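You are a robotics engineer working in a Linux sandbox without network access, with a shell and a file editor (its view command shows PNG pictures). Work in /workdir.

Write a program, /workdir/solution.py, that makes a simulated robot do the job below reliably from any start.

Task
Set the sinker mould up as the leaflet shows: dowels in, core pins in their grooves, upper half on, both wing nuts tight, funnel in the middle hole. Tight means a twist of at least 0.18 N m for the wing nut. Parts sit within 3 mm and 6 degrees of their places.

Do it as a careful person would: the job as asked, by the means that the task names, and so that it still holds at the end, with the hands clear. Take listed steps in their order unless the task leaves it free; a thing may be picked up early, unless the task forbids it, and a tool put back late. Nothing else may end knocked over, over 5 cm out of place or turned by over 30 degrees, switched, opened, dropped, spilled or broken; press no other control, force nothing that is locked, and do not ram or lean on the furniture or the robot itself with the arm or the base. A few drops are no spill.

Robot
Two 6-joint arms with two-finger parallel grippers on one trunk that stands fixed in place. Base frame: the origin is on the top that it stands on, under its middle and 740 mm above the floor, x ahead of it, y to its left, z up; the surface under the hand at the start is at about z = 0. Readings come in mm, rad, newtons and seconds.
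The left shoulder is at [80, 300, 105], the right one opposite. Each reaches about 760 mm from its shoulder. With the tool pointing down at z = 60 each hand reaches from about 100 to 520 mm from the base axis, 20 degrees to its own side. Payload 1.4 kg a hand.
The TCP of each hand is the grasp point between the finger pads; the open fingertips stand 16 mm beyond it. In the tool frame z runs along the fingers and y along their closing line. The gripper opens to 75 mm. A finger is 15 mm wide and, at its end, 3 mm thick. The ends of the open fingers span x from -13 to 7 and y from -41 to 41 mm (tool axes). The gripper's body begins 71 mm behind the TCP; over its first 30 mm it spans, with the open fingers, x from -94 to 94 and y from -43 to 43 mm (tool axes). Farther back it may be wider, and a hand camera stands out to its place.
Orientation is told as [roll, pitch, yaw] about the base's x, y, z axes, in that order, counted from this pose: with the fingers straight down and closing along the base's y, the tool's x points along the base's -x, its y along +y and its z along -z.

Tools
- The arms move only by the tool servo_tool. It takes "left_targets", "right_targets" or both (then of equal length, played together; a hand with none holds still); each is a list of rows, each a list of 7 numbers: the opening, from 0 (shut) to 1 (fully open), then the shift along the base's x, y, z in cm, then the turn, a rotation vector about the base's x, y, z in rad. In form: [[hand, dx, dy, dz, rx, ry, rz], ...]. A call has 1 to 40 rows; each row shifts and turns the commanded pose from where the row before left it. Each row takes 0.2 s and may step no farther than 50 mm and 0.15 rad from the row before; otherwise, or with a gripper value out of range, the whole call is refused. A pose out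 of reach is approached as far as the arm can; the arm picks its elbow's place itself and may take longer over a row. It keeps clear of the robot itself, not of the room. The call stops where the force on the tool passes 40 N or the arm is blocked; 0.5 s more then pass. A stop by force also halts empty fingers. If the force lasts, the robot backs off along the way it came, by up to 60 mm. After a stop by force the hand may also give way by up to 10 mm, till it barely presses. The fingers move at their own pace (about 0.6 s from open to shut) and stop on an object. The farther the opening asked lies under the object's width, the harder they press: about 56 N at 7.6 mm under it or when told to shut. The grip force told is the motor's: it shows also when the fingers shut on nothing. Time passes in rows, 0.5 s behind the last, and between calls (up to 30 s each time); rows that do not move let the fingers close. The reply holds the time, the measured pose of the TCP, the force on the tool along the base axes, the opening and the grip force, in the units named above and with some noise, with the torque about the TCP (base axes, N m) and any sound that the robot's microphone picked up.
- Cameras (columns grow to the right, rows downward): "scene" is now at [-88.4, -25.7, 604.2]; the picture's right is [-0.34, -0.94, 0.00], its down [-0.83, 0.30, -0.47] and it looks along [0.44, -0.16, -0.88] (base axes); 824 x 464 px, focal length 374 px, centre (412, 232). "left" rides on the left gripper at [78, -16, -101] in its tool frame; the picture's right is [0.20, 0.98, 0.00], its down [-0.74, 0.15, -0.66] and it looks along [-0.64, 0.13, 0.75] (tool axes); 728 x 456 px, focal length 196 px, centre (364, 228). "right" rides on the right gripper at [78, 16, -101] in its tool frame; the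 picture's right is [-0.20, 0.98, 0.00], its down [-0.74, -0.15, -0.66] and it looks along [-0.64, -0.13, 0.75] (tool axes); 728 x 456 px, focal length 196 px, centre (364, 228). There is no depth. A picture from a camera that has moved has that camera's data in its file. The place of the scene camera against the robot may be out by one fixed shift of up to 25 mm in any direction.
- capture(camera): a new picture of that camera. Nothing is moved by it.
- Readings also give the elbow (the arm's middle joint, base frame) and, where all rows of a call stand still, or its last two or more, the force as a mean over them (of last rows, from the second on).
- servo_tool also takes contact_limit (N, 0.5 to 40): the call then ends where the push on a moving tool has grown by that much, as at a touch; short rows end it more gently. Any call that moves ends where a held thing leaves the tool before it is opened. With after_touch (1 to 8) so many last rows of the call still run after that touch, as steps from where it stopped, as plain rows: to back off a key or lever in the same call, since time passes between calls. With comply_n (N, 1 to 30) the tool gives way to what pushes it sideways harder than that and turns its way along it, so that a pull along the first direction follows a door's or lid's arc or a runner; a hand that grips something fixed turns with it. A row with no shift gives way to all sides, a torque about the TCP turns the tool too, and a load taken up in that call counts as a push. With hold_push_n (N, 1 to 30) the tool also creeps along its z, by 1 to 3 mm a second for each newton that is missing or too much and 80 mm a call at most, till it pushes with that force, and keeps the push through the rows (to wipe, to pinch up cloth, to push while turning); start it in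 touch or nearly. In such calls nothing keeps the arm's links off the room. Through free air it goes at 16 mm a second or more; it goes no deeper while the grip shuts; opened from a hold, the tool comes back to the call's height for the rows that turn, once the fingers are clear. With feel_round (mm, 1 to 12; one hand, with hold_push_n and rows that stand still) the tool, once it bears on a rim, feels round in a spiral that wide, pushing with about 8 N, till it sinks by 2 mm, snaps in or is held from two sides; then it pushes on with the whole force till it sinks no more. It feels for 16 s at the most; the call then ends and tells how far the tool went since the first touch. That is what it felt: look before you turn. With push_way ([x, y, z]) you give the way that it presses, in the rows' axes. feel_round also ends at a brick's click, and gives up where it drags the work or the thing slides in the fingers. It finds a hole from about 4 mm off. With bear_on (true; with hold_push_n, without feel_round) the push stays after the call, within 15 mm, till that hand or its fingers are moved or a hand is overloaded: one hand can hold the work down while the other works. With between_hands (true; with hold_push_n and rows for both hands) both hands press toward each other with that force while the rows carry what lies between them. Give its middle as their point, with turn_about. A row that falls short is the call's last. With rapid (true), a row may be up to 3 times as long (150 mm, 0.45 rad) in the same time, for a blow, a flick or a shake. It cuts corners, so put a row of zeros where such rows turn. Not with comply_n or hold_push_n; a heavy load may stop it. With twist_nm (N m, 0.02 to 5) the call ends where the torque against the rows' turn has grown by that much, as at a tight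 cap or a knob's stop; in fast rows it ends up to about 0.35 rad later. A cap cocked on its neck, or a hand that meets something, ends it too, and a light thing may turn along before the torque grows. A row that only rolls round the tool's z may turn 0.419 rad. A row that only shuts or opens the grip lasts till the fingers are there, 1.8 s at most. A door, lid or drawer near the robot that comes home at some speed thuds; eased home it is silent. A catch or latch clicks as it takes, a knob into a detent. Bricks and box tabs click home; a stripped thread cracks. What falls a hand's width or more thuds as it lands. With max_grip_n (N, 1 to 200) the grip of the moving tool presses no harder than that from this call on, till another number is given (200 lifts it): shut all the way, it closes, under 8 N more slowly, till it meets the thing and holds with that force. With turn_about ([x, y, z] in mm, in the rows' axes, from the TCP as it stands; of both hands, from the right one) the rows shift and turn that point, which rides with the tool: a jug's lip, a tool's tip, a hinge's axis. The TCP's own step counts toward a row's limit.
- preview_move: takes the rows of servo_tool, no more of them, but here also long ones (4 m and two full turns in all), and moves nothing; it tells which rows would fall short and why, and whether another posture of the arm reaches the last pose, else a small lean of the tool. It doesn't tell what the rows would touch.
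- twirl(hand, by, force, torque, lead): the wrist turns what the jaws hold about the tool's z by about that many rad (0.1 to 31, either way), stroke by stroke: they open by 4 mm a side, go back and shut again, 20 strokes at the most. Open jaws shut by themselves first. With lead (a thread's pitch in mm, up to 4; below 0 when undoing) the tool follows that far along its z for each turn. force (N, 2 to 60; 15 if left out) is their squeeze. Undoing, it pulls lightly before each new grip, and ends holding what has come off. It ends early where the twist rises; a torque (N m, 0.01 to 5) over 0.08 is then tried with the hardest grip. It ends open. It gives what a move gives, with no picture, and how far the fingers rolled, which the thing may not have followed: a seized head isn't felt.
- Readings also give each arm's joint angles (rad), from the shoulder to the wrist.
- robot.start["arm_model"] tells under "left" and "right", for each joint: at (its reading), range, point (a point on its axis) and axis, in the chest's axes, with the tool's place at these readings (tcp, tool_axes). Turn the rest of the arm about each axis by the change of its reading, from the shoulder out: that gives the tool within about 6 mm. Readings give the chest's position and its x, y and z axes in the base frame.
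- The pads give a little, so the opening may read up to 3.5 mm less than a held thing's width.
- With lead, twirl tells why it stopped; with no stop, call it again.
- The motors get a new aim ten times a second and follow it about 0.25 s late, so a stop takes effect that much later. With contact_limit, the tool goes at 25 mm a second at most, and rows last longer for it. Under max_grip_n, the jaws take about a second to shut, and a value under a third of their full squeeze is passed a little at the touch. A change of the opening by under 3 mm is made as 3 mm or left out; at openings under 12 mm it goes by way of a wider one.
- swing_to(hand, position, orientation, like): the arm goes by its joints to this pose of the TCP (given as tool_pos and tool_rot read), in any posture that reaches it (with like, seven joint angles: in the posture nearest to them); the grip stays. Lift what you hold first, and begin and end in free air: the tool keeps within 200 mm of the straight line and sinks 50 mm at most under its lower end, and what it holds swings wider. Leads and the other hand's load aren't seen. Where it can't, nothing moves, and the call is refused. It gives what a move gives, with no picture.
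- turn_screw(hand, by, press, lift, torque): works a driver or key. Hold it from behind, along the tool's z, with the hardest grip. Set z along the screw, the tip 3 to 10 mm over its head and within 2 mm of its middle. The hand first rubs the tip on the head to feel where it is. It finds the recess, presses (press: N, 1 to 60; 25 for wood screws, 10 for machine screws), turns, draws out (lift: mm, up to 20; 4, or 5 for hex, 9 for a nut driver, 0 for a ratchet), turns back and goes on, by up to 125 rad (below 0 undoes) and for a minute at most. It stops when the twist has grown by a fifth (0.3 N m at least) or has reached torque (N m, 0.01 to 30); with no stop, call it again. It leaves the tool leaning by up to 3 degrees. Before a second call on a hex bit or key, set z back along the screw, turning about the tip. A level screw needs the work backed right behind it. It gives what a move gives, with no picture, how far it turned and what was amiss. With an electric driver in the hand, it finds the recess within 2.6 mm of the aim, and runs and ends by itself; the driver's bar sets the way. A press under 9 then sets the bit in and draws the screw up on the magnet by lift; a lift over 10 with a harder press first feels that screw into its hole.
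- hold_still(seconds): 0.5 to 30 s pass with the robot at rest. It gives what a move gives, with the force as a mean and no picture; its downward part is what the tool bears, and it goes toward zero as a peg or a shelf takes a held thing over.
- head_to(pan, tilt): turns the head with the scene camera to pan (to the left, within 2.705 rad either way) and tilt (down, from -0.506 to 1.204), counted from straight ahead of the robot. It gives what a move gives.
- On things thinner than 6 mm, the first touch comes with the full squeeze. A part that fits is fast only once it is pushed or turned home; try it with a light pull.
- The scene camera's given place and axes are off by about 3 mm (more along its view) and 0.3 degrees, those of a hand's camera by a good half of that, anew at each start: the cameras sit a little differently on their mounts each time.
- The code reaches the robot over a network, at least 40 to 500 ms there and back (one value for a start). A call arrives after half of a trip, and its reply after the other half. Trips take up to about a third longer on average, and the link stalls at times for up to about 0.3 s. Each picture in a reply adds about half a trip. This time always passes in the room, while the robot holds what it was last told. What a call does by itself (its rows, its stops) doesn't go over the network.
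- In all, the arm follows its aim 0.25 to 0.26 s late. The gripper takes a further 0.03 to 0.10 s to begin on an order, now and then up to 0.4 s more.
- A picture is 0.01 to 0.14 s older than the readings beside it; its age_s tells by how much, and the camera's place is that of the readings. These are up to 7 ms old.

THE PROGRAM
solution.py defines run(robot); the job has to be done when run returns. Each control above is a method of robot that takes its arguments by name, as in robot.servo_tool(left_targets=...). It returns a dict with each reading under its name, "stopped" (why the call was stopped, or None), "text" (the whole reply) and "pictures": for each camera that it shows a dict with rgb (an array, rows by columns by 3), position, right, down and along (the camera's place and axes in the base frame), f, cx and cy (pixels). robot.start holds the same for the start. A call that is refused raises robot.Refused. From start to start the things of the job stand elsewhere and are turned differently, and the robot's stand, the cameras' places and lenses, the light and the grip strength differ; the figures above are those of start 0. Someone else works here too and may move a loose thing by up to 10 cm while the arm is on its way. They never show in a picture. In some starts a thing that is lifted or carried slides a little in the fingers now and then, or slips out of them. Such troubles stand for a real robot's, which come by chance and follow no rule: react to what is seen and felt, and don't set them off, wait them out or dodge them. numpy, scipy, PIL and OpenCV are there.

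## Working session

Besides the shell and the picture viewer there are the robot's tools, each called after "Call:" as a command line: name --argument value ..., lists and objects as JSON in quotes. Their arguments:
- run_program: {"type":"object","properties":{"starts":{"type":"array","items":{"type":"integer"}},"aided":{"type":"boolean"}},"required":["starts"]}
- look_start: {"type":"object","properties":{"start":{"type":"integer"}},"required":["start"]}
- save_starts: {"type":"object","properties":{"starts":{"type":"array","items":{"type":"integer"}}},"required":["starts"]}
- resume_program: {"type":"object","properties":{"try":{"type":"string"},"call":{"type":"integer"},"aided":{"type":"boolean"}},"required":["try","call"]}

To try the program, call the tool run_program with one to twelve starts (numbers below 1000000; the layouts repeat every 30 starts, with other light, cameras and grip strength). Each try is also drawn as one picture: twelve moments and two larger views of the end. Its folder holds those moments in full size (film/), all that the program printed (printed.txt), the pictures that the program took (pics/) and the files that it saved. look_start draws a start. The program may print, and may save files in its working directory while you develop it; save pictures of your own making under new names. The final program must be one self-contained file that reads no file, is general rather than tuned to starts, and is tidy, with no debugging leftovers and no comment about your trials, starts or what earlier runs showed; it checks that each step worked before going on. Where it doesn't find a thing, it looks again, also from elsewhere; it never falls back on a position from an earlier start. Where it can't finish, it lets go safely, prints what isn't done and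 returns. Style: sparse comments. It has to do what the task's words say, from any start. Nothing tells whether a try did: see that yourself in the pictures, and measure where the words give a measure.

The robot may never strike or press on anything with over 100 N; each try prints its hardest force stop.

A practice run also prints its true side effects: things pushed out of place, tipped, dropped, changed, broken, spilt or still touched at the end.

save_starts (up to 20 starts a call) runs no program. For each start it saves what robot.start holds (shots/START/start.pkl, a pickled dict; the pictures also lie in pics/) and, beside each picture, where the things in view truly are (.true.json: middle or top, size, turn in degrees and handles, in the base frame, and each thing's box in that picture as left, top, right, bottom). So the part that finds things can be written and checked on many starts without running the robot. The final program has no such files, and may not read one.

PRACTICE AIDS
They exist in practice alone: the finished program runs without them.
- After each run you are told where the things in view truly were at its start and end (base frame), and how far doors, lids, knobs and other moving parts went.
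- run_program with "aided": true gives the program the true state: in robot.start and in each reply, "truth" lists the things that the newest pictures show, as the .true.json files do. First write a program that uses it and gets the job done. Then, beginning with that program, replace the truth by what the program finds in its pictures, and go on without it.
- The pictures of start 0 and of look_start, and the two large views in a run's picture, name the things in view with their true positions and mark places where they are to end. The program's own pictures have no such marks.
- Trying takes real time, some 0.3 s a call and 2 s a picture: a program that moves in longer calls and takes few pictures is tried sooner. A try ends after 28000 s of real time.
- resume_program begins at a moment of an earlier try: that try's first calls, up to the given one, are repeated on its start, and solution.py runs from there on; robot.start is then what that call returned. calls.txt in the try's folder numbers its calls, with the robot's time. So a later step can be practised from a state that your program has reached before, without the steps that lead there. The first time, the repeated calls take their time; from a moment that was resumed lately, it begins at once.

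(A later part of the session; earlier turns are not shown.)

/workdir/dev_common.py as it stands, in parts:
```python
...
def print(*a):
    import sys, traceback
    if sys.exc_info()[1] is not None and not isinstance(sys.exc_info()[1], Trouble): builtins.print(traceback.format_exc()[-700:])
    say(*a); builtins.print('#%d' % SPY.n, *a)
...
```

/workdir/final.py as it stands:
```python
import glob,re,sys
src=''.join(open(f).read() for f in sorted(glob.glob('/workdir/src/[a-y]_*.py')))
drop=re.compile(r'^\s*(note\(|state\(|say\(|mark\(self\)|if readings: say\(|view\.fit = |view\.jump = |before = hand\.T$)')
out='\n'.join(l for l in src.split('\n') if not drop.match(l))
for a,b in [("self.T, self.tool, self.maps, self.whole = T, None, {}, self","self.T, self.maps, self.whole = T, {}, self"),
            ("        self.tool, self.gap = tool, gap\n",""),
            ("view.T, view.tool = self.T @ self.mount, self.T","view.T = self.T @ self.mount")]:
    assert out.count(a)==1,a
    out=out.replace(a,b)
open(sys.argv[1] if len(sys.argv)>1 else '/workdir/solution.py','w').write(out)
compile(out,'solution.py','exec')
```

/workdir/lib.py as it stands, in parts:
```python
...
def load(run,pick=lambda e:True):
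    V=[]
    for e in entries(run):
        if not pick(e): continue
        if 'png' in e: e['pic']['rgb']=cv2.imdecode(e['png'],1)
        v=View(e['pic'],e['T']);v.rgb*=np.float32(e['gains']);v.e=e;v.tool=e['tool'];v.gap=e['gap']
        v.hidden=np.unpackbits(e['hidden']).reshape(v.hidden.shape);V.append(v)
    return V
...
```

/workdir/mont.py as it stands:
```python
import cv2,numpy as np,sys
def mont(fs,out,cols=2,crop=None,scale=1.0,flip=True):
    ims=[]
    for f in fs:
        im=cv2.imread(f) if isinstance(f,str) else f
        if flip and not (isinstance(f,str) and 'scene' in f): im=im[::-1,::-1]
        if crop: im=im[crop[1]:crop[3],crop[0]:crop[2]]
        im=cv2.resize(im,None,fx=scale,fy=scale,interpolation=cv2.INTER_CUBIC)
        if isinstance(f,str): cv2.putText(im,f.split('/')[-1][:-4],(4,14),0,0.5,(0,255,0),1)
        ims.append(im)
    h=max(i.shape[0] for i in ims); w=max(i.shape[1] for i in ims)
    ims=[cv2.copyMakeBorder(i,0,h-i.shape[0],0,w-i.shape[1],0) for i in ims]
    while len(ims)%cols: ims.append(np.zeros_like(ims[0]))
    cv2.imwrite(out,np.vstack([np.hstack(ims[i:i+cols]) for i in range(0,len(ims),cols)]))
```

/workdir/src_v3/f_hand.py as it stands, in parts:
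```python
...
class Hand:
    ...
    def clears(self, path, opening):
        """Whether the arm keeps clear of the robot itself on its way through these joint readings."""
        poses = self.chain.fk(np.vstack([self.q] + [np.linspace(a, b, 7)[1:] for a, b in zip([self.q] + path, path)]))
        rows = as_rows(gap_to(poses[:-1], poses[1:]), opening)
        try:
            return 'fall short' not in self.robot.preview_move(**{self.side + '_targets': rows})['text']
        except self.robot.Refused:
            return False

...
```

```bash
cd /workdir && for r in 031_start49 035_start95 036_start128 037_start159; do echo == $r; grep -A9 "^PLAN upper" runs/$r/notes.txt | head -11 | cut -c1-130 | sed 's/  */ /g' | grep -v "refresh\|at grip"; done; grep -h "upper half" runs/0[345]*/notes.txt | grep "^#[0-9]* \(hover\|in \|brought\)" | awk '{s=$0; sub(/.*err \[/,"",s); sub(/\].*/,"",s); split(s,a," "); if (a[3]>4) print}' | cut -c1-100
```

```text
== 031_start49
PLAN upper half 8.8 left 56 65,2,44 y-89 p15 r0 -> -60,2,74 y-89 p14 r0 True
#590 shut 56 l [-0.2 0.1 -1.7 -0.1 -0. 0. ] F [ 2.7 -1.8 1.2] M [ 0.09 0.21 -0.01] gap 55.8
#593 lifted upper half 0.00 [61.9 2.1 57.5] t2 | err [-0.1 0.1 -0.5] t2 [ 0.64 0. 15.14]
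SABOTAGE drop upper half [-20. -10. 123.]
Setback: dropped.
#600 examine upper half 0.73 [-59.3 -5.3 48.3] t5 | err [-85.3 0.7 19.3] t167
#602 examine upper half 0.39 [-60.4 0.2 55.5] t7 | err [-86.4 6.2 26.5] t167
#604 examine upper half 0.35 [-61. -0.4 56.9] t10 | err [-87. 5.6 27.9] t167
--
== 035_start95
PLAN upper half 7.1 right 56 65,-1,44 y89 p7 r0 -> -59,-1,74 y90 p7 r0 True
#315 shut 56 r [ 0.5 0.3 -0.3 0.1 -0.1 -0. ] F [2.6 2.4 1.9] M [-0.19 0.23 -0.03] gap 55.8
 #317 servo_tool STOP stopped in row 4 (right hand): the held thing left the tool; the commanded pose is now the measured one []
Setback: the upper half slipped out of the fingers.
#321 examine upper half 1.02 [62. -2.4 30.7] t1 | err [-0. -0.4 0.7] t0
#323 examine upper half 1.03 [62. -2.4 30.3] t0 | err [-0. -0.4 0.3] t0
PLAN upper half 9.0 right 56 61,-3,45 y90 p7 r0 -> -59,-1,74 y90 p7 r0 True
== 036_start128
PLAN upper half 8.9 left 56 65,2,44 y-89 p14 r0 -> -60,2,74 y-89 p14 r0 True
#284 shut 56 l [-1.3 -0.1 -1. 0.1 0.2 0.1] F [-2.4 2.8 0.4] M [-0.31 0.04 -0.05] gap 55.8
 #286 servo_tool STOP stopped in row 4 (left hand): the held thing left the tool; the commanded pose is now the measured one []
Setback: the upper half slipped out of the fingers.
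#290 examine upper half 1.02 [61.8 3. 30.4] t0 | err [-0.2 -0. 0.4] t0
#292 examine upper half 1.03 [61.8 3. 30.2] t0 | err [-0.2 0. 0.2] t0
PLAN upper half 9.7 right 56 61,0,44 y89 p15 r0 -> -59,-2,74 y90 p14 r0 True
== 037_start159
PLAN upper half 8.7 left 56 65,2,44 y-89 p14 r0 -> -60,2,74 y-89 p14 r0 True
#294 shut 56 l [-1.5 -0.4 -0.8 0.3 0.6 0. ] F [ 1. -0.4 1.2] M [0.09 0.19 0. ] gap 55.7
#297 lifted upper half 0.00 [61.5 3.7 54.7] t2 | err [-0.5 0.7 0.7] t2 [ 0.14 0. 14.58]
SABOTAGE drop upper half [-20. -11. 120.]
Setback: dropped.
#304 examine upper half 0.48 [-60.2 1.4 60.6] t1 | err [-87.2 11.4 30.6] t168
#306 examine upper half 0.34 [-60.1 0.1 58.7] t1 | err [-87.1 10.1 28.7] t168
#308 examine upper half 0.38 [-60.1 -0.4 57.7] t5 | err [-87.1 9.6 27.7] t168
--
#301 brought upper half 0.00 [-62.1  -0.1 107.1] t1 | err [-0.1 -0.1  6.1] t1
#310 hover upper half 0.00 [-60.1   0.8  94.2] t0 | err [-0.1 -0.2  7.2] t2 [-0.1  0.8 -1.8]
#313 in upper half 0.00 [-61.2  -0.   67.2] t0 | err [-0.2 -0.   6.2] t0
#272 brought upper half 0.00 [-62.5   2.  107.6] t1 | err [0.5 1.  7.6] t1
#277 hover upper half 0.00 [-60.5   0.3  96.2] t0 | err [0.5 1.3 7.2] t1 [-0.5  0.3  0.2]
#280 in upper half 0.00 [-60.4   0.3  68.3] t1 | err [0.6 1.3 7.3] t0
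#287 hover upper half 0.00 [-61.6  -0.   98.9] t0 | err [ 0.4 -1.   5.9] t1 [-1.6 -0.   2.9]
#292 hover upper half 0.00 [-59.8   0.4  94.6] t0 | err [ 0.2 -0.6  5.6] t0 [ 0.2  0.4 -1.4]
```

```bash
cd /workdir && python3 final.py && awk 'length>120' solution.py; python3 -c "import solution" && cp solution.py final_v4.py && rm -rf src_v4 && cp -r src src_v4
```

```text
(no output)
```

Call:
run_program --starts '[388,389,390,391,392,393,394]'

```text
start 388: the program ran to its end; ended at 1477 s after 878 calls; force stops 0; side effects: none; picture: runs/053_start388/film.png
truly, at the start (base frame, mm): core pin middle [267.0, 210.0, 28.0], turned -90.0 degrees; core pin middle [267.0, 160.0, 28.0], turned -90.0 degrees; core pin middle [382.0, 210.0, 28.0], turned -90.0 degrees; core pin middle [382.0, 160.0, 28.0], turned -90.0 degrees; steel dowel middle [363.0, -172.0, 28.0], turned -66.0 degrees; steel dowel middle [191.0, -134.0, 28.0], turned -125.0 degrees; upper mould half middle [405.0, 0.0, 30.0], turned -90.0 degrees; pouring funnel middle [457.0, -286.0, 14.0], turned 16.0 degrees; wing nut middle [365.0, -294.0, 8.0], turned 175.0 degrees; wing nut middle [488.0, 34.0, 22.0], turned 134.0 degrees; casting board middle [340.0, 0.0, 14.0], turned -90.0 degrees; sinker mould middle [266.0, 0.0, 49.0], turned -90.0 degrees; mould leaflet middle [620.0, 0.0, 133.0], turned -90.0 degrees
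truly, at the end (base frame, mm): core pin middle [259.0, 17.0, 52.0], turned -90.0 degrees; core pin middle [258.0, -50.0, 52.0], turned -90.0 degrees; core pin middle [259.0, 50.0, 52.0], turned -90.0 degrees; core pin middle [258.0, -16.0, 52.0], turned -90.0 degrees; steel dowel middle [264.0, 68.0, 54.0], turned 88.0 degrees; upper mould half middle [279.0, 1.0, 61.0], turned -90.0 degrees; pouring funnel middle [279.0, 0.0, 78.0], turned -104.0 degrees; wing nut middle [280.0, 85.0, 81.0], turned 112.0 degrees; wing nut middle [280.0, -85.0, 81.0], turned 31.0 degrees
The mould is set up.

start 389: the program ran to its end; ended at 1158 s after 751 calls; force stops 0; side effects: none; picture: runs/053_start389/film.png
truly, at the start (base frame, mm): core pin middle [267.0, 210.0, 28.0], turned -90.0 degrees; core pin middle [267.0, 160.0, 28.0], turned -90.0 degrees; core pin middle [382.0, 210.0, 28.0], turned -90.0 degrees; core pin middle [382.0, 160.0, 28.0], turned -90.0 degrees; steel dowel middle [482.0, 31.0, 28.0], turned 82.0 degrees; steel dowel middle [462.0, -159.0, 28.0], turned 100.0 degrees; upper mould half middle [405.0, 0.0, 30.0], turned -90.0 degrees; pouring funnel middle [349.0, -187.0, 33.0], turned 16.0 degrees; wing nut middle [333.0, -294.0, 8.0], turned 54.0 degrees; wing nut middle [450.0, -255.0, 22.0], turned 135.0 degrees; casting board middle [340.0, 0.0, 14.0], turned -90.0 degrees; sinker mould middle [266.0, 0.0, 49.0], turned -90.0 degrees; mould leaflet middle [613.0, 11.0, 133.0], turned -92.0 degrees
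truly, at the end (base frame, mm): core pin middle [259.0, 17.0, 52.0], turned -90.0 degrees; core pin middle [258.0, -50.0, 52.0], turned -90.0 degrees; core pin middle [259.0, 50.0, 52.0], turned -91.0 degrees; core pin middle [258.0, -16.0, 52.0], turned -91.0 degrees; upper mould half middle [279.0, -1.0, 61.0], turned -90.0 degrees; pouring funnel middle [280.0, 0.0, 78.0], turned 14.0 degrees; wing nut middle [280.0, -85.0, 81.0], turned -150.0 degrees; wing nut middle [280.0, 85.0, 81.0], turned 62.0 degrees
The mould is set up.

start 390: the program ran to its end; ended at 1302 s after 868 calls; force stops 0; side effects: none; picture: runs/053_start390/film.png
truly, at the start (base frame, mm): core pin middle [267.0, 210.0, 28.0], turned -90.0 degrees; core pin middle [267.0, 160.0, 28.0], turned -90.0 degrees; core pin middle [382.0, 210.0, 28.0], turned -90.0 degrees; core pin middle [382.0, 160.0, 28.0], turned -90.0 degrees; steel dowel middle [355.0, -141.0, 28.0], turned 32.0 degrees; steel dowel middle [220.0, -281.0, 6.0], turned 180.0 degrees; upper mould half middle [405.0, 0.0, 30.0], turned -90.0 degrees; pouring funnel middle [306.0, -172.0, 33.0], turned 29.0 degrees; wing nut middle [357.0, -291.0, 8.0], turned -91.0 degrees; wing nut middle [299.0, -241.0, 22.0], turned -115.0 degrees; casting board middle [340.0, 0.0, 14.0], turned -90.0 degrees; sinker mould middle [266.0, 0.0, 49.0], turned -90.0 degrees; mould leaflet middle [622.0, -29.0, 133.0], turned -88.0 degrees
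truly, at the end (base frame, mm): core pin middle [259.0, 16.0, 52.0], turned -90.0 degrees; core pin middle [259.0, -49.0, 52.0], turned -90.0 degrees; core pin middle [259.0, 50.0, 52.0], turned -90.0 degrees; core pin middle [259.0, -16.0, 52.0], turned -90.0 degrees; steel dowel middle [264.0, 68.0, 54.0], turned -123.0 degrees; upper mould half middle [280.0, -1.0, 61.0], turned -90.0 degrees; pouring funnel middle [280.0, 0.0, 78.0], turned 45.0 degrees; wing nut middle [280.0, 85.0, 81.0], turned 119.0 degrees; wing nut middle [280.0, -85.0, 81.0], turned -151.0 degrees
Setback: the fingers closed to 0 mm on the wing nut.
The mould is set up.

start 391: the program ran to its end; ended at 1552 s after 885 calls; force stops 1, the hardest at 40 N; side effects: none; picture: runs/053_start391/film.png
truly, at the start (base frame, mm): core pin middle [217.0, 210.0, 28.0], turned -90.0 degrees; core pin middle [217.0, 160.0, 28.0], turned -90.0 degrees; core pin middle [332.0, 210.0, 28.0], turned -90.0 degrees; core pin middle [332.0, 160.0, 28.0], turned -90.0 degrees; steel dowel middle [398.0, -280.0, 14.0], turned -172.0 degrees; steel dowel middle [295.0, -134.0, 28.0], turned -177.0 degrees; upper mould half middle [355.0, 0.0, 30.0], turned -90.0 degrees; pouring funnel middle [271.0, -214.0, 33.0], turned -64.0 degrees; wing nut middle [419.0, -249.0, 22.0], turned 171.0 degrees; wing nut middle [126.0, -195.0, 8.0], turned -57.0 degrees; mould leaflet middle [565.0, 9.0, 133.0], turned -92.0 degrees; casting board middle [290.0, 0.0, 14.0], turned -90.0 degrees; sinker mould middle [216.0, 0.0, 49.0], turned -90.0 degrees
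truly, at the end (base frame, mm): core pin middle [209.0, 17.0, 52.0], turned -91.0 degrees; core pin middle [209.0, -49.0, 52.0], turned -90.0 degrees; core pin middle [209.0, 49.0, 52.0], turned -90.0 degrees; core pin middle [209.0, -16.0, 52.0], turned -91.0 degrees; steel dowel middle [214.0, 68.0, 54.0], turned 178.0 degrees; upper mould half middle [230.0, -1.0, 61.0], turned -91.0 degrees; pouring funnel middle [230.0, 0.0, 78.0], turned -126.0 degrees; wing nut middle [230.0, 85.0, 81.0], turned 111.0 degrees; wing nut middle [230.0, -85.0, 81.0], turned -139.0 degrees
Setback: the dowel is not where it was.
Setback: the fingers closed to 0 mm on the wing nut.
Setback: the hand does not get to the wing nut.
The mould is set up.

start 392: the program ran to its end; ended at 1255 s after 837 calls; force stops 0; side effects: none; picture: runs/053_start392/film.png
truly, at the start (base frame, mm): core pin middle [267.0, 210.0, 28.0], turned -90.0 degrees; core pin middle [267.0, 160.0, 28.0], turned -90.0 degrees; core pin middle [382.0, 210.0, 28.0], turned -90.0 degrees; core pin middle [382.0, 160.0, 28.0], turned -90.0 degrees; steel dowel middle [468.0, -141.0, 28.0], turned 94.0 degrees; steel dowel middle [437.0, -138.0, 28.0], turned 53.0 degrees; upper mould half middle [405.0, 0.0, 30.0], turned -90.0 degrees; pouring funnel middle [301.0, -241.0, 33.0], turned -50.0 degrees; wing nut middle [169.0, -120.0, 7.0], turned -139.0 degrees; wing nut middle [480.0, -196.0, 22.0], turned -8.0 degrees; casting board middle [340.0, 0.0, 14.0], turned -90.0 degrees; sinker mould middle [266.0, 0.0, 49.0], turned -90.0 degrees; mould leaflet middle [628.0, 27.0, 133.0], turned -89.0 degrees
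truly, at the end (base frame, mm): core pin middle [258.0, 17.0, 52.0], turned -90.0 degrees; core pin middle [258.0, -49.0, 52.0], turned -90.0 degrees; core pin middle [258.0, 50.0, 52.0], turned -90.0 degrees; core pin middle [258.0, -16.0, 52.0], turned -90.0 degrees; steel dowel middle [264.0, 68.0, 54.0], turned 65.0 degrees; upper mould half middle [279.0, 1.0, 61.0], turned -90.0 degrees; pouring funnel middle [279.0, 1.0, 78.0], turned -22.0 degrees; wing nut middle [280.0, -85.0, 81.0], turned -153.0 degrees; wing nut middle [280.0, 85.0, 81.0], turned 115.0 degrees
Setback: the upper half slipped out of the fingers.
Setback: the fingers closed to 0 mm on the wing nut.
The mould is set up.

start 393: the program ran to its end; ended at 1343 s after 843 calls; force stops 0; side effects: none; picture: runs/053_start393/film.png
truly, at the start (base frame, mm): core pin middle [267.0, 260.0, 28.0], turned -90.0 degrees; core pin middle [267.0, 210.0, 28.0], turned -90.0 degrees; core pin middle [382.0, 260.0, 28.0], turned -90.0 degrees; core pin middle [382.0, 210.0, 28.0], turned -90.0 degrees; steel dowel middle [373.0, -245.0, 14.0], turned 123.0 degrees; steel dowel middle [461.0, -137.0, 28.0], turned 157.0 degrees; upper mould half middle [405.0, 50.0, 30.0], turned -90.0 degrees; pouring funnel middle [484.0, 14.0, 33.0], turned 164.0 degrees; wing nut middle [172.0, -104.0, 9.0], turned 4.0 degrees; wing nut middle [183.0, -218.0, 11.0], turned 176.0 degrees; casting board middle [340.0, 50.0, 14.0], turned -90.0 degrees; sinker mould middle [266.0, 50.0, 49.0], turned -90.0 degrees; mould leaflet middle [632.0, 61.0, 133.0], turned -90.0 degrees
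truly, at the end (base frame, mm): core pin middle [259.0, 67.0, 52.0], turned -90.0 degrees; core pin middle [259.0, 1.0, 52.0], turned -90.0 degrees; core pin middle [259.0, 100.0, 52.0], turned -90.0 degrees; core pin middle [259.0, 34.0, 52.0], turned -90.0 degrees; steel dowel middle [264.0, 118.0, 54.0], turned 68.0 degrees; steel dowel middle [296.0, -18.0, 54.0], turned -163.0 degrees; upper mould half middle [280.0, 51.0, 61.0], turned -90.0 degrees; pouring funnel middle [280.0, 52.0, 78.0], turned 10.0 degrees; wing nut middle [280.0, -35.0, 81.0], turned -145.0 degrees; wing nut middle [280.0, 135.0, 81.0], turned 119.0 degrees
Setback: the fingers closed to 0 mm on the wing nut.
Setback: the wing nut slipped out of the fingers.
The mould is set up.

start 394: the program ran to its end; ended at 1395 s after 784 calls; force stops 0; side effects: none; picture: runs/053_start394/film.png
truly, at the start (base frame, mm): core pin middle [267.0, 210.0, 28.0], turned -90.0 degrees; core pin middle [267.0, 160.0, 28.0], turned -90.0 degrees; core pin middle [382.0, 210.0, 28.0], turned -90.0 degrees; core pin middle [382.0, 160.0, 28.0], turned -90.0 degrees; steel dowel middle [500.0, -238.0, 14.0], turned -174.0 degrees; steel dowel middle [313.0, -242.0, 28.0], turned -21.0 degrees; upper mould half middle [405.0, 0.0, 30.0], turned -90.0 degrees; pouring funnel middle [281.0, -290.0, 19.0], turned 173.0 degrees; wing nut middle [479.0, -115.0, 22.0], turned -89.0 degrees; wing nut middle [416.0, -234.0, 22.0], turned -8.0 degrees; casting board middle [340.0, 0.0, 14.0], turned -90.0 degrees; sinker mould middle [266.0, 0.0, 49.0], turned -90.0 degrees; mould leaflet middle [618.0, 25.0, 133.0], turned -92.0 degrees
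truly, at the end (base frame, mm): core pin middle [258.0, 17.0, 52.0], turned -90.0 degrees; core pin middle [258.0, -49.0, 52.0], turned -90.0 degrees; core pin middle [258.0, 50.0, 52.0], turned -90.0 degrees; core pin middle [258.0, -16.0, 52.0], turned -91.0 degrees; steel dowel middle [264.0, 68.0, 54.0], turned 144.0 degrees; upper mould half middle [279.0, 1.0, 61.0], turned -90.0 degrees; pouring funnel middle [279.0, 1.0, 78.0], turned -170.0 degrees; wing nut middle [280.0, -85.0, 81.0], turned -152.0 degrees; wing nut middle [280.0, 85.0, 81.0], turned 112.0 degrees
The mould is set up.
```

```bash
cd /workdir; grep -v "servo_tool$\|capture$\|preview_move$" runs/053_start391/calls.txt | head; awk '{print $1,$2,$4}' runs/053_start391/calls.txt | sed -n '325,470p' | tr '\n' ';' | sed 's/servo_tool/s/g; s/capture/C/g; s/preview_move/P/g'; echo; ls runs/053_start391/pics/*.png | xargs -n1 basename | sed 's/.png//' | awk -F_ '$1>335 && $1<500' | tr '\n' ' '; echo;  ls runs/053_start392/pics/*.png | xargs -n1 basename | sed 's/.png//' | awk -F_ '$1>255 && $1<380' | tr '\n' ' '
```

```text
325 499.1 C;326 499.9 P;327 503.7 s;328 504.1 C;329 505.2 P;330 509.6 s;331 513.3 P;332 513.6 P;333 513.9 P;334 516.2 P;335 519.3 P;336 519.6 P;337 519.9 P;338 520.2 P;339 520.6 P;340 520.9 P;341 521.2 P;342 521.5 P;343 523.8 P;344 524.2 P;345 533.2 s;346 534.6 s;347 534.9 C;348 536.4 s;349 537.4 s;350 538.4 s;351 539.5 s;352 540.5 s;353 540.8 C;354 543.9 s;355 545.5 s;356 546.9 s;357 547.3 P;358 556.2 s;359 556.5 P;360 561.1 s;361 561.4 C;362 562.4 P;363 563.8 s;364 564.1 C;365 565.0 P;366 569.7 s;367 574.5 P;368 577.6 P;369 577.9 P;370 578.2 P;371 578.5 P;372 578.8 P;373 579.2 P;374 579.5 P;375 579.8 P;376 580.1 P;377 582.6 P;378 583.0 P;379 591.8 s;380 594.0 s;381 594.3 C;382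 596.0 s;383 597.4 s;384 598.8 s;385 599.8 s;386 600.9 s;387 601.1 C;388 602.6 s;389 603.6 s;390 604.6 s;391 605.6 s;392 606.0 C;393 607.4 s;394 608.5 s;395 609.5 s;396 610.5 s;397 610.8 C;398 612.9 s;399 614.3 s;400 614.6 P;401 623.4 s;402 624.5 s;403 625.0 P;404 629.2 s;405 629.5 C;406 630.4 P;407 633.0 s;408 633.3 C;409 634.2 P;410 638.9 s;411 644.0 P;412 647.5 P;413 647.8 P;414 648.1 P;415 648.4 P;416 648.7 P;417 649.1 P;418 649.4 P;419 649.7 P;420 650.0 P;421 652.4 P;422 652.7 P;423 653.0 P;424 653.4 P;425 653.7 P;426 654.0 P;427 654.3 P;428 663.2 s;429 663.5 C;430 664.9 s;431 665.9 s;432 667.0 s;433 668.0 s;434 669.0 s;435 669.3 C;436 670.9 s;437 671.9 s;438 673.0 s;439 674.0 s;440 674.3 C;441 676.8 s;442 677.1 C;443 678.5 s;444 678.8 C;445 679.4 P;446 686.8 s;447 687.1 C;448 688.3 s;449 689.3 s;450 690.3 s;451 691.3 s;452 693.1 s;453 693.5 C;454 695.1 s;455 696.5 s;456 698.0 s;457 698.3 C;458 702.9 s;459 703.2 C;460 710.9 s;461 711.3 C;462 712.8 s;463 713.8 s;464 714.8 s;465 715.8 s;466 716.8 s;467 718.6 s;468 719.0 C;469 721.0 s;470 721.4 C;
339_right 341_right 343_right 345_right 350_right 354_right 358_right 360_right 362_right 364_right 367_right 371_right 391_left 397_left 405_right 409_right 427_left 433_left 438_left 443_left 452_right 455_right 477_left 483_left 488_left 490_left 492_left 495_left 
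256_left 259_left 261_left 267_left 269_left 271_left 273_left 280_left 287_left 289_left 291_left 294_left 296_left 298_left 302_right 308_right 310_right 315_right 317_right 321_left 327_left 329_left 331_left 333_left 343_left 346_left 350_left 352_left 354_left 357_left 360_right 363_right 367_right 373_right 375_right 377_right 379_right 
```

```bash
cd /workdir && python3 -c "
from mont import mont
import glob,json
d='runs/053_start391/pics/'
f=lambda ns:[glob.glob(d+'%03d_*.png'%n)[0] for n in ns]
mont(f([391,397,427,433,438,443]),'o.png',cols=2,scale=0.9)
for n in (391,397,427,433,438,443,477,483,488): print(n,json.load(open(glob.glob(d+'%03d_*.json'%n)[0])))
"; ls runs/053_start391/film
```

```text
391 {'position': [60.3, -200.0, 171.9], 'right': [-0.4782, 0.8644, -0.1552], 'down': [0.6473, 0.4664, 0.6029], 'along': [0.5935, 0.1879, -0.7826], 'f': 195.8, 'cx': 364.0, 'cy': 228.0, 'age_s': 0.047}
397 {'position': [61.2, -208.6, 133.5], 'right': [-0.49, 0.8593, -0.1462], 'down': [0.6414, 0.469, 0.607], 'along': [0.5902, 0.2037, -0.7811], 'f': 195.8, 'cx': 364.0, 'cy': 228.0, 'age_s': 0.036}
427 {'position': [24.9, -153.9, 153.5], 'right': [0.0717, 0.9703, -0.2307], 'down': [0.6395, 0.1328, 0.7572], 'along': [0.7654, -0.2019, -0.611], 'f': 195.8, 'cx': 364.0, 'cy': 228.0, 'age_s': 0.042}
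433 {'position': [37.7, -163.4, 108.2], 'right': [0.0701, 0.9742, -0.2147], 'down': [0.6311, 0.1233, 0.7658], 'along': [0.7725, -0.1891, -0.6062], 'f': 195.8, 'cx': 364.0, 'cy': 228.0, 'age_s': 0.024}
438 {'position': [35.9, -165.2, 111.9], 'right': [0.0633, 0.9729, -0.2226], 'down': [0.6331, 0.1332, 0.7625], 'along': [0.7715, -0.1892, -0.6075], 'f': 195.8, 'cx': 364.0, 'cy': 228.0, 'age_s': 0.041}
443 {'position': [33.6, -160.8, 114.3], 'right': [0.0768, 0.9756, -0.2054], 'down': [0.634, 0.1112, 0.7652], 'along': [0.7695, -0.189, -0.6101], 'f': 195.8, 'cx': 364.0, 'cy': 228.0, 'age_s': 0.024}
477 {'position': [95.1, -189.0, 187.6], 'right': [-0.2803, 0.9563, -0.0828], 'down': [0.8784, 0.2904, 0.3797], 'along': [0.3872, 0.0337, -0.9214], 'f': 195.8, 'cx': 364.0, 'cy': 228.0, 'age_s': 0.047}
483 {'position': [92.1, -194.4, 157.1], 'right': [-0.2828, 0.9544, -0.0956], 'down': [0.8804, 0.2979, 0.3689], 'along': [0.3805, 0.0201, -0.9246], 'f': 195.8, 'cx': 364.0, 'cy': 228.0, 'age_s': 0.04}
488 {'position': [90.3, -196.4, 153.4], 'right': [-0.2785, 0.9574, -0.0759], 'down': [0.8842, 0.2865, 0.369], 'along': [0.3751, 0.0356, -0.9263], 'f': 195.8, 'cx': 364.0, 'cy': 228.0, 'age_s': 0.043}
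00_0s.png
01_37s.png
02_84s.png
03_140s.png
04_233s.png
05_362s.png
06_561s.png
07_698s.png
08_860s.png
09_1058s.png
10_1306s.png
11_1552s.png
```

View /workdir/o.png

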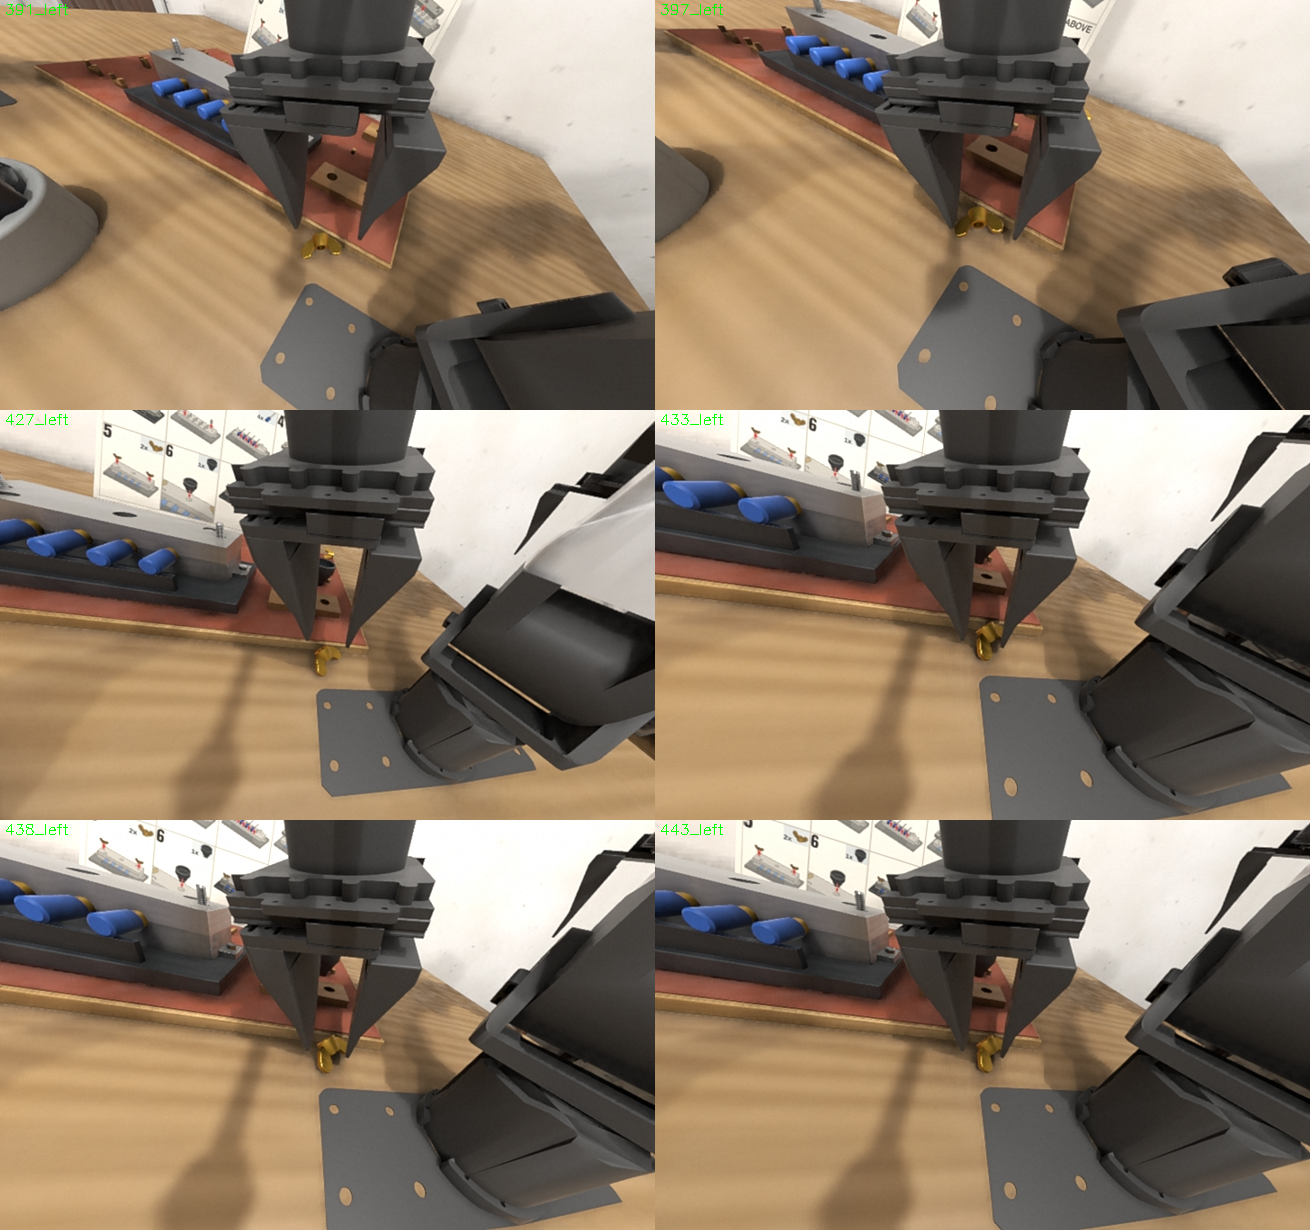

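```bash
cd /workdir && cat > solution.py <<'EOF'
def run(robot):
    s = robot.start
    print(s.get('stopped'), [l[:200] for l in s.get('text', '').split('\n') if 'force' in l or 'reach' in l or 'pos' in l][:8])
EOF
```

```text
(no output)
```

Call:
resume_program --try "053_start391" --call 382

```text
start 391: the program ran to its end; ended at 596 s after 0 calls; force stops 0; side effects: none; picture: runs/054_start391/film.png
truly, at the start (base frame, mm): core pin middle [217.0, 210.0, 28.0], turned -90.0 degrees; core pin middle [217.0, 160.0, 28.0], turned -90.0 degrees; core pin middle [332.0, 210.0, 28.0], turned -90.0 degrees; core pin middle [332.0, 160.0, 28.0], turned -90.0 degrees; steel dowel middle [398.0, -280.0, 14.0], turned -172.0 degrees; steel dowel middle [295.0, -134.0, 28.0], turned -177.0 degrees; upper mould half middle [355.0, 0.0, 30.0], turned -90.0 degrees; pouring funnel middle [271.0, -214.0, 33.0], turned -64.0 degrees; wing nut middle [419.0, -249.0, 22.0], turned 171.0 degrees; wing nut middle [126.0, -195.0, 8.0], turned -57.0 degrees; mould leaflet middle [565.0, 9.0, 133.0], turned -92.0 degrees; casting board middle [290.0, 0.0, 14.0], turned -90.0 degrees; sinker mould middle [216.0, 0.0, 49.0], turned -90.0 degrees
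truly, at the end (base frame, mm): core pin middle [209.0, 17.0, 52.0], turned -91.0 degrees; core pin middle [209.0, -50.0, 52.0], turned -90.0 degrees; core pin middle [209.0, 49.0, 52.0], turned -90.0 degrees; core pin middle [209.0, -16.0, 52.0], turned -90.0 degrees; upper mould half middle [230.0, -1.0, 61.0], turned -90.0 degrees; wing nut middle [417.0, -248.0, 22.0], turned 171.0 degrees; wing nut middle [125.0, -213.0, 7.0], turned -41.0 degrees; sinker mould middle [216.0, 0.0, 49.0], turned -90.0 degrees; casting board middle [290.0, 0.0, 14.0], turned -90.0 degrees
None ['left_tool_pos: [120.0, -180.7, 67.4]', 'left_contact_force: [-2.8, 6.3, 8.4]', 'left_grip_force: 0.1', 'right_tool_pos: [210.9, -536.6, 160.3]', 'right_contact_force: [-0.2, 0.6, -0.1]', 'right_grip_force: 0.1', 'chest position: [0.1, 0.0, 105.1]']
```

```bash
cd /workdir && cat solution.py && ls final_v*.py
```

```text
def run(robot):
    s = robot.start
    print(s.get('stopped'), [l[:200] for l in s.get('text', '').split('\n') if 'force' in l or 'reach' in l or 'pos' in l][:8])
final_v1.py
final_v2.py
final_v3.py
final_v4.py
```

Call:
resume_program --try "053_start391" --call 384

```text
start 391: the program ran to its end; ended at 599 s after 0 calls; force stops 1, the hardest at 40 N; side effects: none; picture: runs/055_start391/film.png
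truly, at the start (base frame, mm): core pin middle [217.0, 210.0, 28.0], turned -90.0 degrees; core pin middle [217.0, 160.0, 28.0], turned -90.0 degrees; core pin middle [332.0, 210.0, 28.0], turned -90.0 degrees; core pin middle [332.0, 160.0, 28.0], turned -90.0 degrees; steel dowel middle [398.0, -280.0, 14.0], turned -172.0 degrees; steel dowel middle [295.0, -134.0, 28.0], turned -177.0 degrees; upper mould half middle [355.0, 0.0, 30.0], turned -90.0 degrees; pouring funnel middle [271.0, -214.0, 33.0], turned -64.0 degrees; wing nut middle [419.0, -249.0, 22.0], turned 171.0 degrees; wing nut middle [126.0, -195.0, 8.0], turned -57.0 degrees; mould leaflet middle [565.0, 9.0, 133.0], turned -92.0 degrees; casting board middle [290.0, 0.0, 14.0], turned -90.0 degrees; sinker mould middle [216.0, 0.0, 49.0], turned -90.0 degrees
truly, at the end (base frame, mm): core pin middle [209.0, 17.0, 52.0], turned -91.0 degrees; core pin middle [209.0, -50.0, 52.0], turned -90.0 degrees; core pin middle [209.0, 49.0, 52.0], turned -90.0 degrees; core pin middle [209.0, -16.0, 52.0], turned -90.0 degrees; upper mould half middle [230.0, -1.0, 61.0], turned -90.0 degrees; pouring funnel middle [271.0, -214.0, 33.0], turned -64.0 degrees; wing nut middle [417.0, -248.0, 22.0], turned 171.0 degrees; wing nut middle [125.0, -213.0, 7.0], turned -41.0 degrees; sinker mould middle [216.0, 0.0, 49.0], turned -90.0 degrees; casting board middle [290.0, 0.0, 14.0], turned -90.0 degrees
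stopped in row 3 (left hand): the force on the tool passed its limit at 40 N (the readings are from after the stop); the commanded pose is now the measured one ['left_tool_pos: [135.4, -188.8, 24.1]', 'left_contact_force: [-0.6, 0.9, -0.8]', 'left_grip_force: 0.1', 'right_tool_pos: [211.0, -536.6, 160.3]', 'right_contact_force: [-0.2, 0.6, -0.1]', 'right_grip_force: 0.1', 'chest position: [0.1, 0.0, 105.1]', 'stopped in row 3 (left hand): the force on the tool passed its limit at 40 N (the readings are from after the stop); the commanded pose is now the measured one']
```

```bash
cd /workdir && cp final_v4.py /tmp/keep.py; ls runs/054_start391/film runs/054_start391/pics | tail -22 | tr '\n' ' '; python3 -c "
import cv2,numpy as np
a=[cv2.imread('runs/%s_start391/film.png'%r) for r in ('054','055')]
cv2.imwrite('o.png',np.vstack([i[-400:] for i in a]))"
```

```text
runs/054_start391/film: 00_0s.png 01_24s.png 02_57s.png 03_84s.png 04_112s.png 05_140s.png 06_193s.png 07_245s.png 08_308s.png 09_382s.png 10_500s.png 11_596s.png ls: cannot access 'runs/054_start391/pics': No such file or directory
```

View /workdir/o.png

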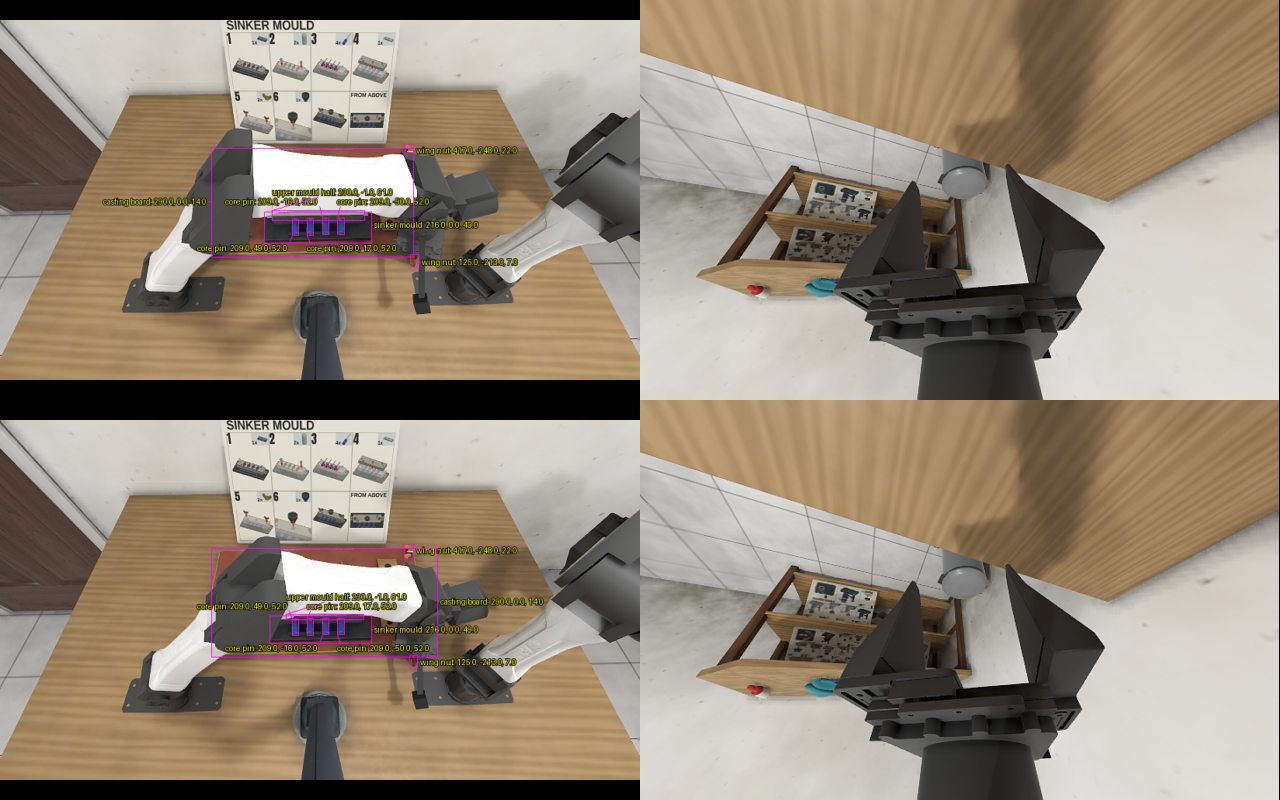

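```bash
cd /workdir && cat > solution.py <<'EOF'
def run(robot):
    s = robot.start
    print([l[:260] for l in s.get('text', '').split('\n') if 'left' in l])
EOF
sed -n '/^class Chain/,$p' src/a_kin.py
```

```text
class Chain:
    """Kinematics of one arm: base turn, three parallel joints, wrist bend, wrist roll."""

    def __init__(self, model, chest):
        self.at = np.array(model['at'])[JOINTS]
        self.lo, self.hi = np.array(model['range'])[JOINTS].T
        self.point = apply(chest, np.array(model['point'])[JOINTS])
        self.axis = unit(np.array(model['axis'])[JOINTS]) @ chest[:3, :3].T
        self.tool = chest @ pose(Rotation.from_matrix(np.array(model['tool_axes']).T).as_matrix(), model['tcp'])
        straight = vec(0, 0, np.pi / 2, 0, np.pi / 2, 0)
        links = self.links(straight)
        self.point = np.array([apply(L, p) for L, p in zip(links, self.point)])
        self.axis = np.array([L[:3, :3] @ a for L, a in zip(links, self.axis)])
        self.tool, self.at = links[-1] @ self.tool, straight
        self.wrist = vec(self.point[4, 0], self.point[0, 1], self.point[5, 2])
        self.wrist_in_tool = apply(inv(self.tool), self.wrist)

    def links(self, q):
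        T, out = np.eye(4), []
        for k, (a, p) in enumerate(zip(self.axis, self.point)):
            R = about(a, q[..., k] - self.at[k])
            T = T @ pose(R, p - R @ p)
            out.append(T)
        return out

    def fk(self, q):
        return self.links(q)[-1] @ self.tool

    def jacobian(self, q):
        links = self.links(q)
        tcp = (links[-1] @ self.tool)[:3, 3]
        axes = np.array([L[:3, :3] @ a for L, a in zip(links, self.axis)])
        points = np.array([apply(L, p) for L, p in zip(links, self.point)])
        return np.vstack([np.cross(axes, tcp - points).T, axes.T])

    def ik(self, T):
        """Elbow-up joint angles for a tool pose; beyond the arm's length the elbow comes out straight."""
        w = apply(T, self.wrist_in_tool) - self.point[0]
        turn = np.arctan2(w[..., 1], w[..., 0])
        R = about(Z, -turn) @ T[..., :3, :3]
        pitch = wrap(np.arctan2(-R[..., 2, 2], R[..., 0, 2]))
        bend = np.arcsin(np.clip(R[..., 1, 2], -1, 1))
        rest = np.swapaxes(about(Y, pitch) @ about(Z, bend) @ self.tool[:3, :3], -1, -2) @ R
        roll = np.arctan2(rest[..., 1, 0], rest[..., 0, 0])
        w = np.stack([norm(w[..., :2]), 0 * turn, w[..., 2]], -1) + self.point[0]
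        d = w - about(Y, pitch) @ (self.wrist - self.point[3]) - self.point[1]
        upper, fore = self.point[2] - self.point[1], self.point[3] - self.point[2]
        a, b, c = (norm(v[..., ::2]) for v in (upper, fore, d))
        elbow = np.arccos(np.clip((c * c - a * a - b * b) / (2 * a * b), -1, 1))
        lean = np.arctan2(d[..., 0], d[..., 2]) - np.arctan2(b * np.sin(elbow), a + b * np.cos(elbow))
        q2 = lean - np.arctan2(upper[0], upper[2])
        q3 = lean + elbow - np.arctan2(fore[0], fore[2]) - q2
        return self.at + np.stack([turn * self.axis[0, 2], q2, q3, pitch - q2 - q3, bend * self.axis[4, 2],
                                   roll * np.sign(self.axis[5] @ self.tool[:3, 2])], -1)

    def margin(self, q):
        """How far (rad) the tightest joint is from its end; below 0 out of reach."""
        return np.minimum(np.minimum(q - self.lo, self.hi - q).min(-1), q[..., 2] - 0.55)
```

Call:
resume_program --try "053_start391" --call 382

```text
start 391: the program ran to its end; ended at 596 s after 0 calls; force stops 0; side effects: none; picture: runs/056_start391/film.png
truly, at the start (base frame, mm): core pin middle [217.0, 210.0, 28.0], turned -90.0 degrees; core pin middle [217.0, 160.0, 28.0], turned -90.0 degrees; core pin middle [332.0, 210.0, 28.0], turned -90.0 degrees; core pin middle [332.0, 160.0, 28.0], turned -90.0 degrees; steel dowel middle [398.0, -280.0, 14.0], turned -172.0 degrees; steel dowel middle [295.0, -134.0, 28.0], turned -177.0 degrees; upper mould half middle [355.0, 0.0, 30.0], turned -90.0 degrees; pouring funnel middle [271.0, -214.0, 33.0], turned -64.0 degrees; wing nut middle [419.0, -249.0, 22.0], turned 171.0 degrees; wing nut middle [126.0, -195.0, 8.0], turned -57.0 degrees; mould leaflet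 middle [565.0, 9.0, 133.0], turned -92.0 degrees; casting board middle [290.0, 0.0, 14.0], turned -90.0 degrees; sinker mould middle [216.0, 0.0, 49.0], turned -90.0 degrees
truly, at the end (base frame, mm): core pin middle [209.0, 17.0, 52.0], turned -91.0 degrees; core pin middle [209.0, -50.0, 52.0], turned -90.0 degrees; core pin middle [209.0, 49.0, 52.0], turned -90.0 degrees; core pin middle [209.0, -16.0, 52.0], turned -90.0 degrees; upper mould half middle [230.0, -1.0, 61.0], turned -90.0 degrees; pouring funnel middle [271.0, -214.0, 33.0], turned -64.0 degrees; wing nut middle [417.0, -248.0, 22.0], turned 171.0 degrees; wing nut middle [125.0, -213.0, 7.0], turned -41.0 degrees; sinker mould middle [216.0, 0.0, 49.0], turned -90.0 degrees; casting board middle [290.0, 0.0, 14.0], turned -90.0 degrees
['left_tool_pos: [120.0, -180.7, 67.4]', 'left_tool_rot: [-0.204, -0.211, -0.25]', 'left_contact_force: [-2.8, 6.3, 8.4]', 'left_torque: [-0.11, 0.04, 0.03]', 'left_finger_gap: 27.5', 'left_grip_force: 0.1', 'left_joint angles: [1.401, 0.674, 0.0, 1.154, 1.04, 1.676, 1.115]', 'left_elbow: [91.0, 118.1, 311.0]', "left joints allow a turn about the tool's z of: [1.047, -0.873]"]
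```

Call:
resume_program --try "053_start391" --call 383

```text
start 391: the program ran to its end; ended at 598 s after 0 calls; force stops 0; side effects: none; picture: runs/057_start391/film.png
truly, at the start (base frame, mm): core pin middle [217.0, 210.0, 28.0], turned -90.0 degrees; core pin middle [217.0, 160.0, 28.0], turned -90.0 degrees; core pin middle [332.0, 210.0, 28.0], turned -90.0 degrees; core pin middle [332.0, 160.0, 28.0], turned -90.0 degrees; steel dowel middle [398.0, -280.0, 14.0], turned -172.0 degrees; steel dowel middle [295.0, -134.0, 28.0], turned -177.0 degrees; upper mould half middle [355.0, 0.0, 30.0], turned -90.0 degrees; pouring funnel middle [271.0, -214.0, 33.0], turned -64.0 degrees; wing nut middle [419.0, -249.0, 22.0], turned 171.0 degrees; wing nut middle [126.0, -195.0, 8.0], turned -57.0 degrees; mould leaflet middle [565.0, 9.0, 133.0], turned -92.0 degrees; casting board middle [290.0, 0.0, 14.0], turned -90.0 degrees; sinker mould middle [216.0, 0.0, 49.0], turned -90.0 degrees
truly, at the end (base frame, mm): core pin middle [209.0, 17.0, 52.0], turned -91.0 degrees; core pin middle [209.0, -50.0, 52.0], turned -90.0 degrees; core pin middle [209.0, 49.0, 52.0], turned -90.0 degrees; core pin middle [209.0, -16.0, 52.0], turned -90.0 degrees; upper mould half middle [230.0, -1.0, 61.0], turned -90.0 degrees; pouring funnel middle [271.0, -214.0, 33.0], turned -64.0 degrees; wing nut middle [417.0, -248.0, 22.0], turned 171.0 degrees; wing nut middle [125.0, -213.0, 7.0], turned -41.0 degrees; sinker mould middle [216.0, 0.0, 49.0], turned -90.0 degrees; casting board middle [290.0, 0.0, 14.0], turned -90.0 degrees
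['left_tool_pos: [120.0, -181.6, 65.4]', 'left_tool_rot: [-0.204, -0.201, -0.25]', 'left_contact_force: [-3.3, 8.8, 16.0]', 'left_torque: [-0.19, 0.09, -0.05]', 'left_finger_gap: 27.4', 'left_grip_force: 0.1', 'left_joint angles: [1.398, 0.684, 0.0, 1.145, 1.044, 1.665, 1.115]', 'left_elbow: [92.0, 116.1, 310.0]', "left joints allow a turn about the tool's z of: [0.873, -0.873]"]
```

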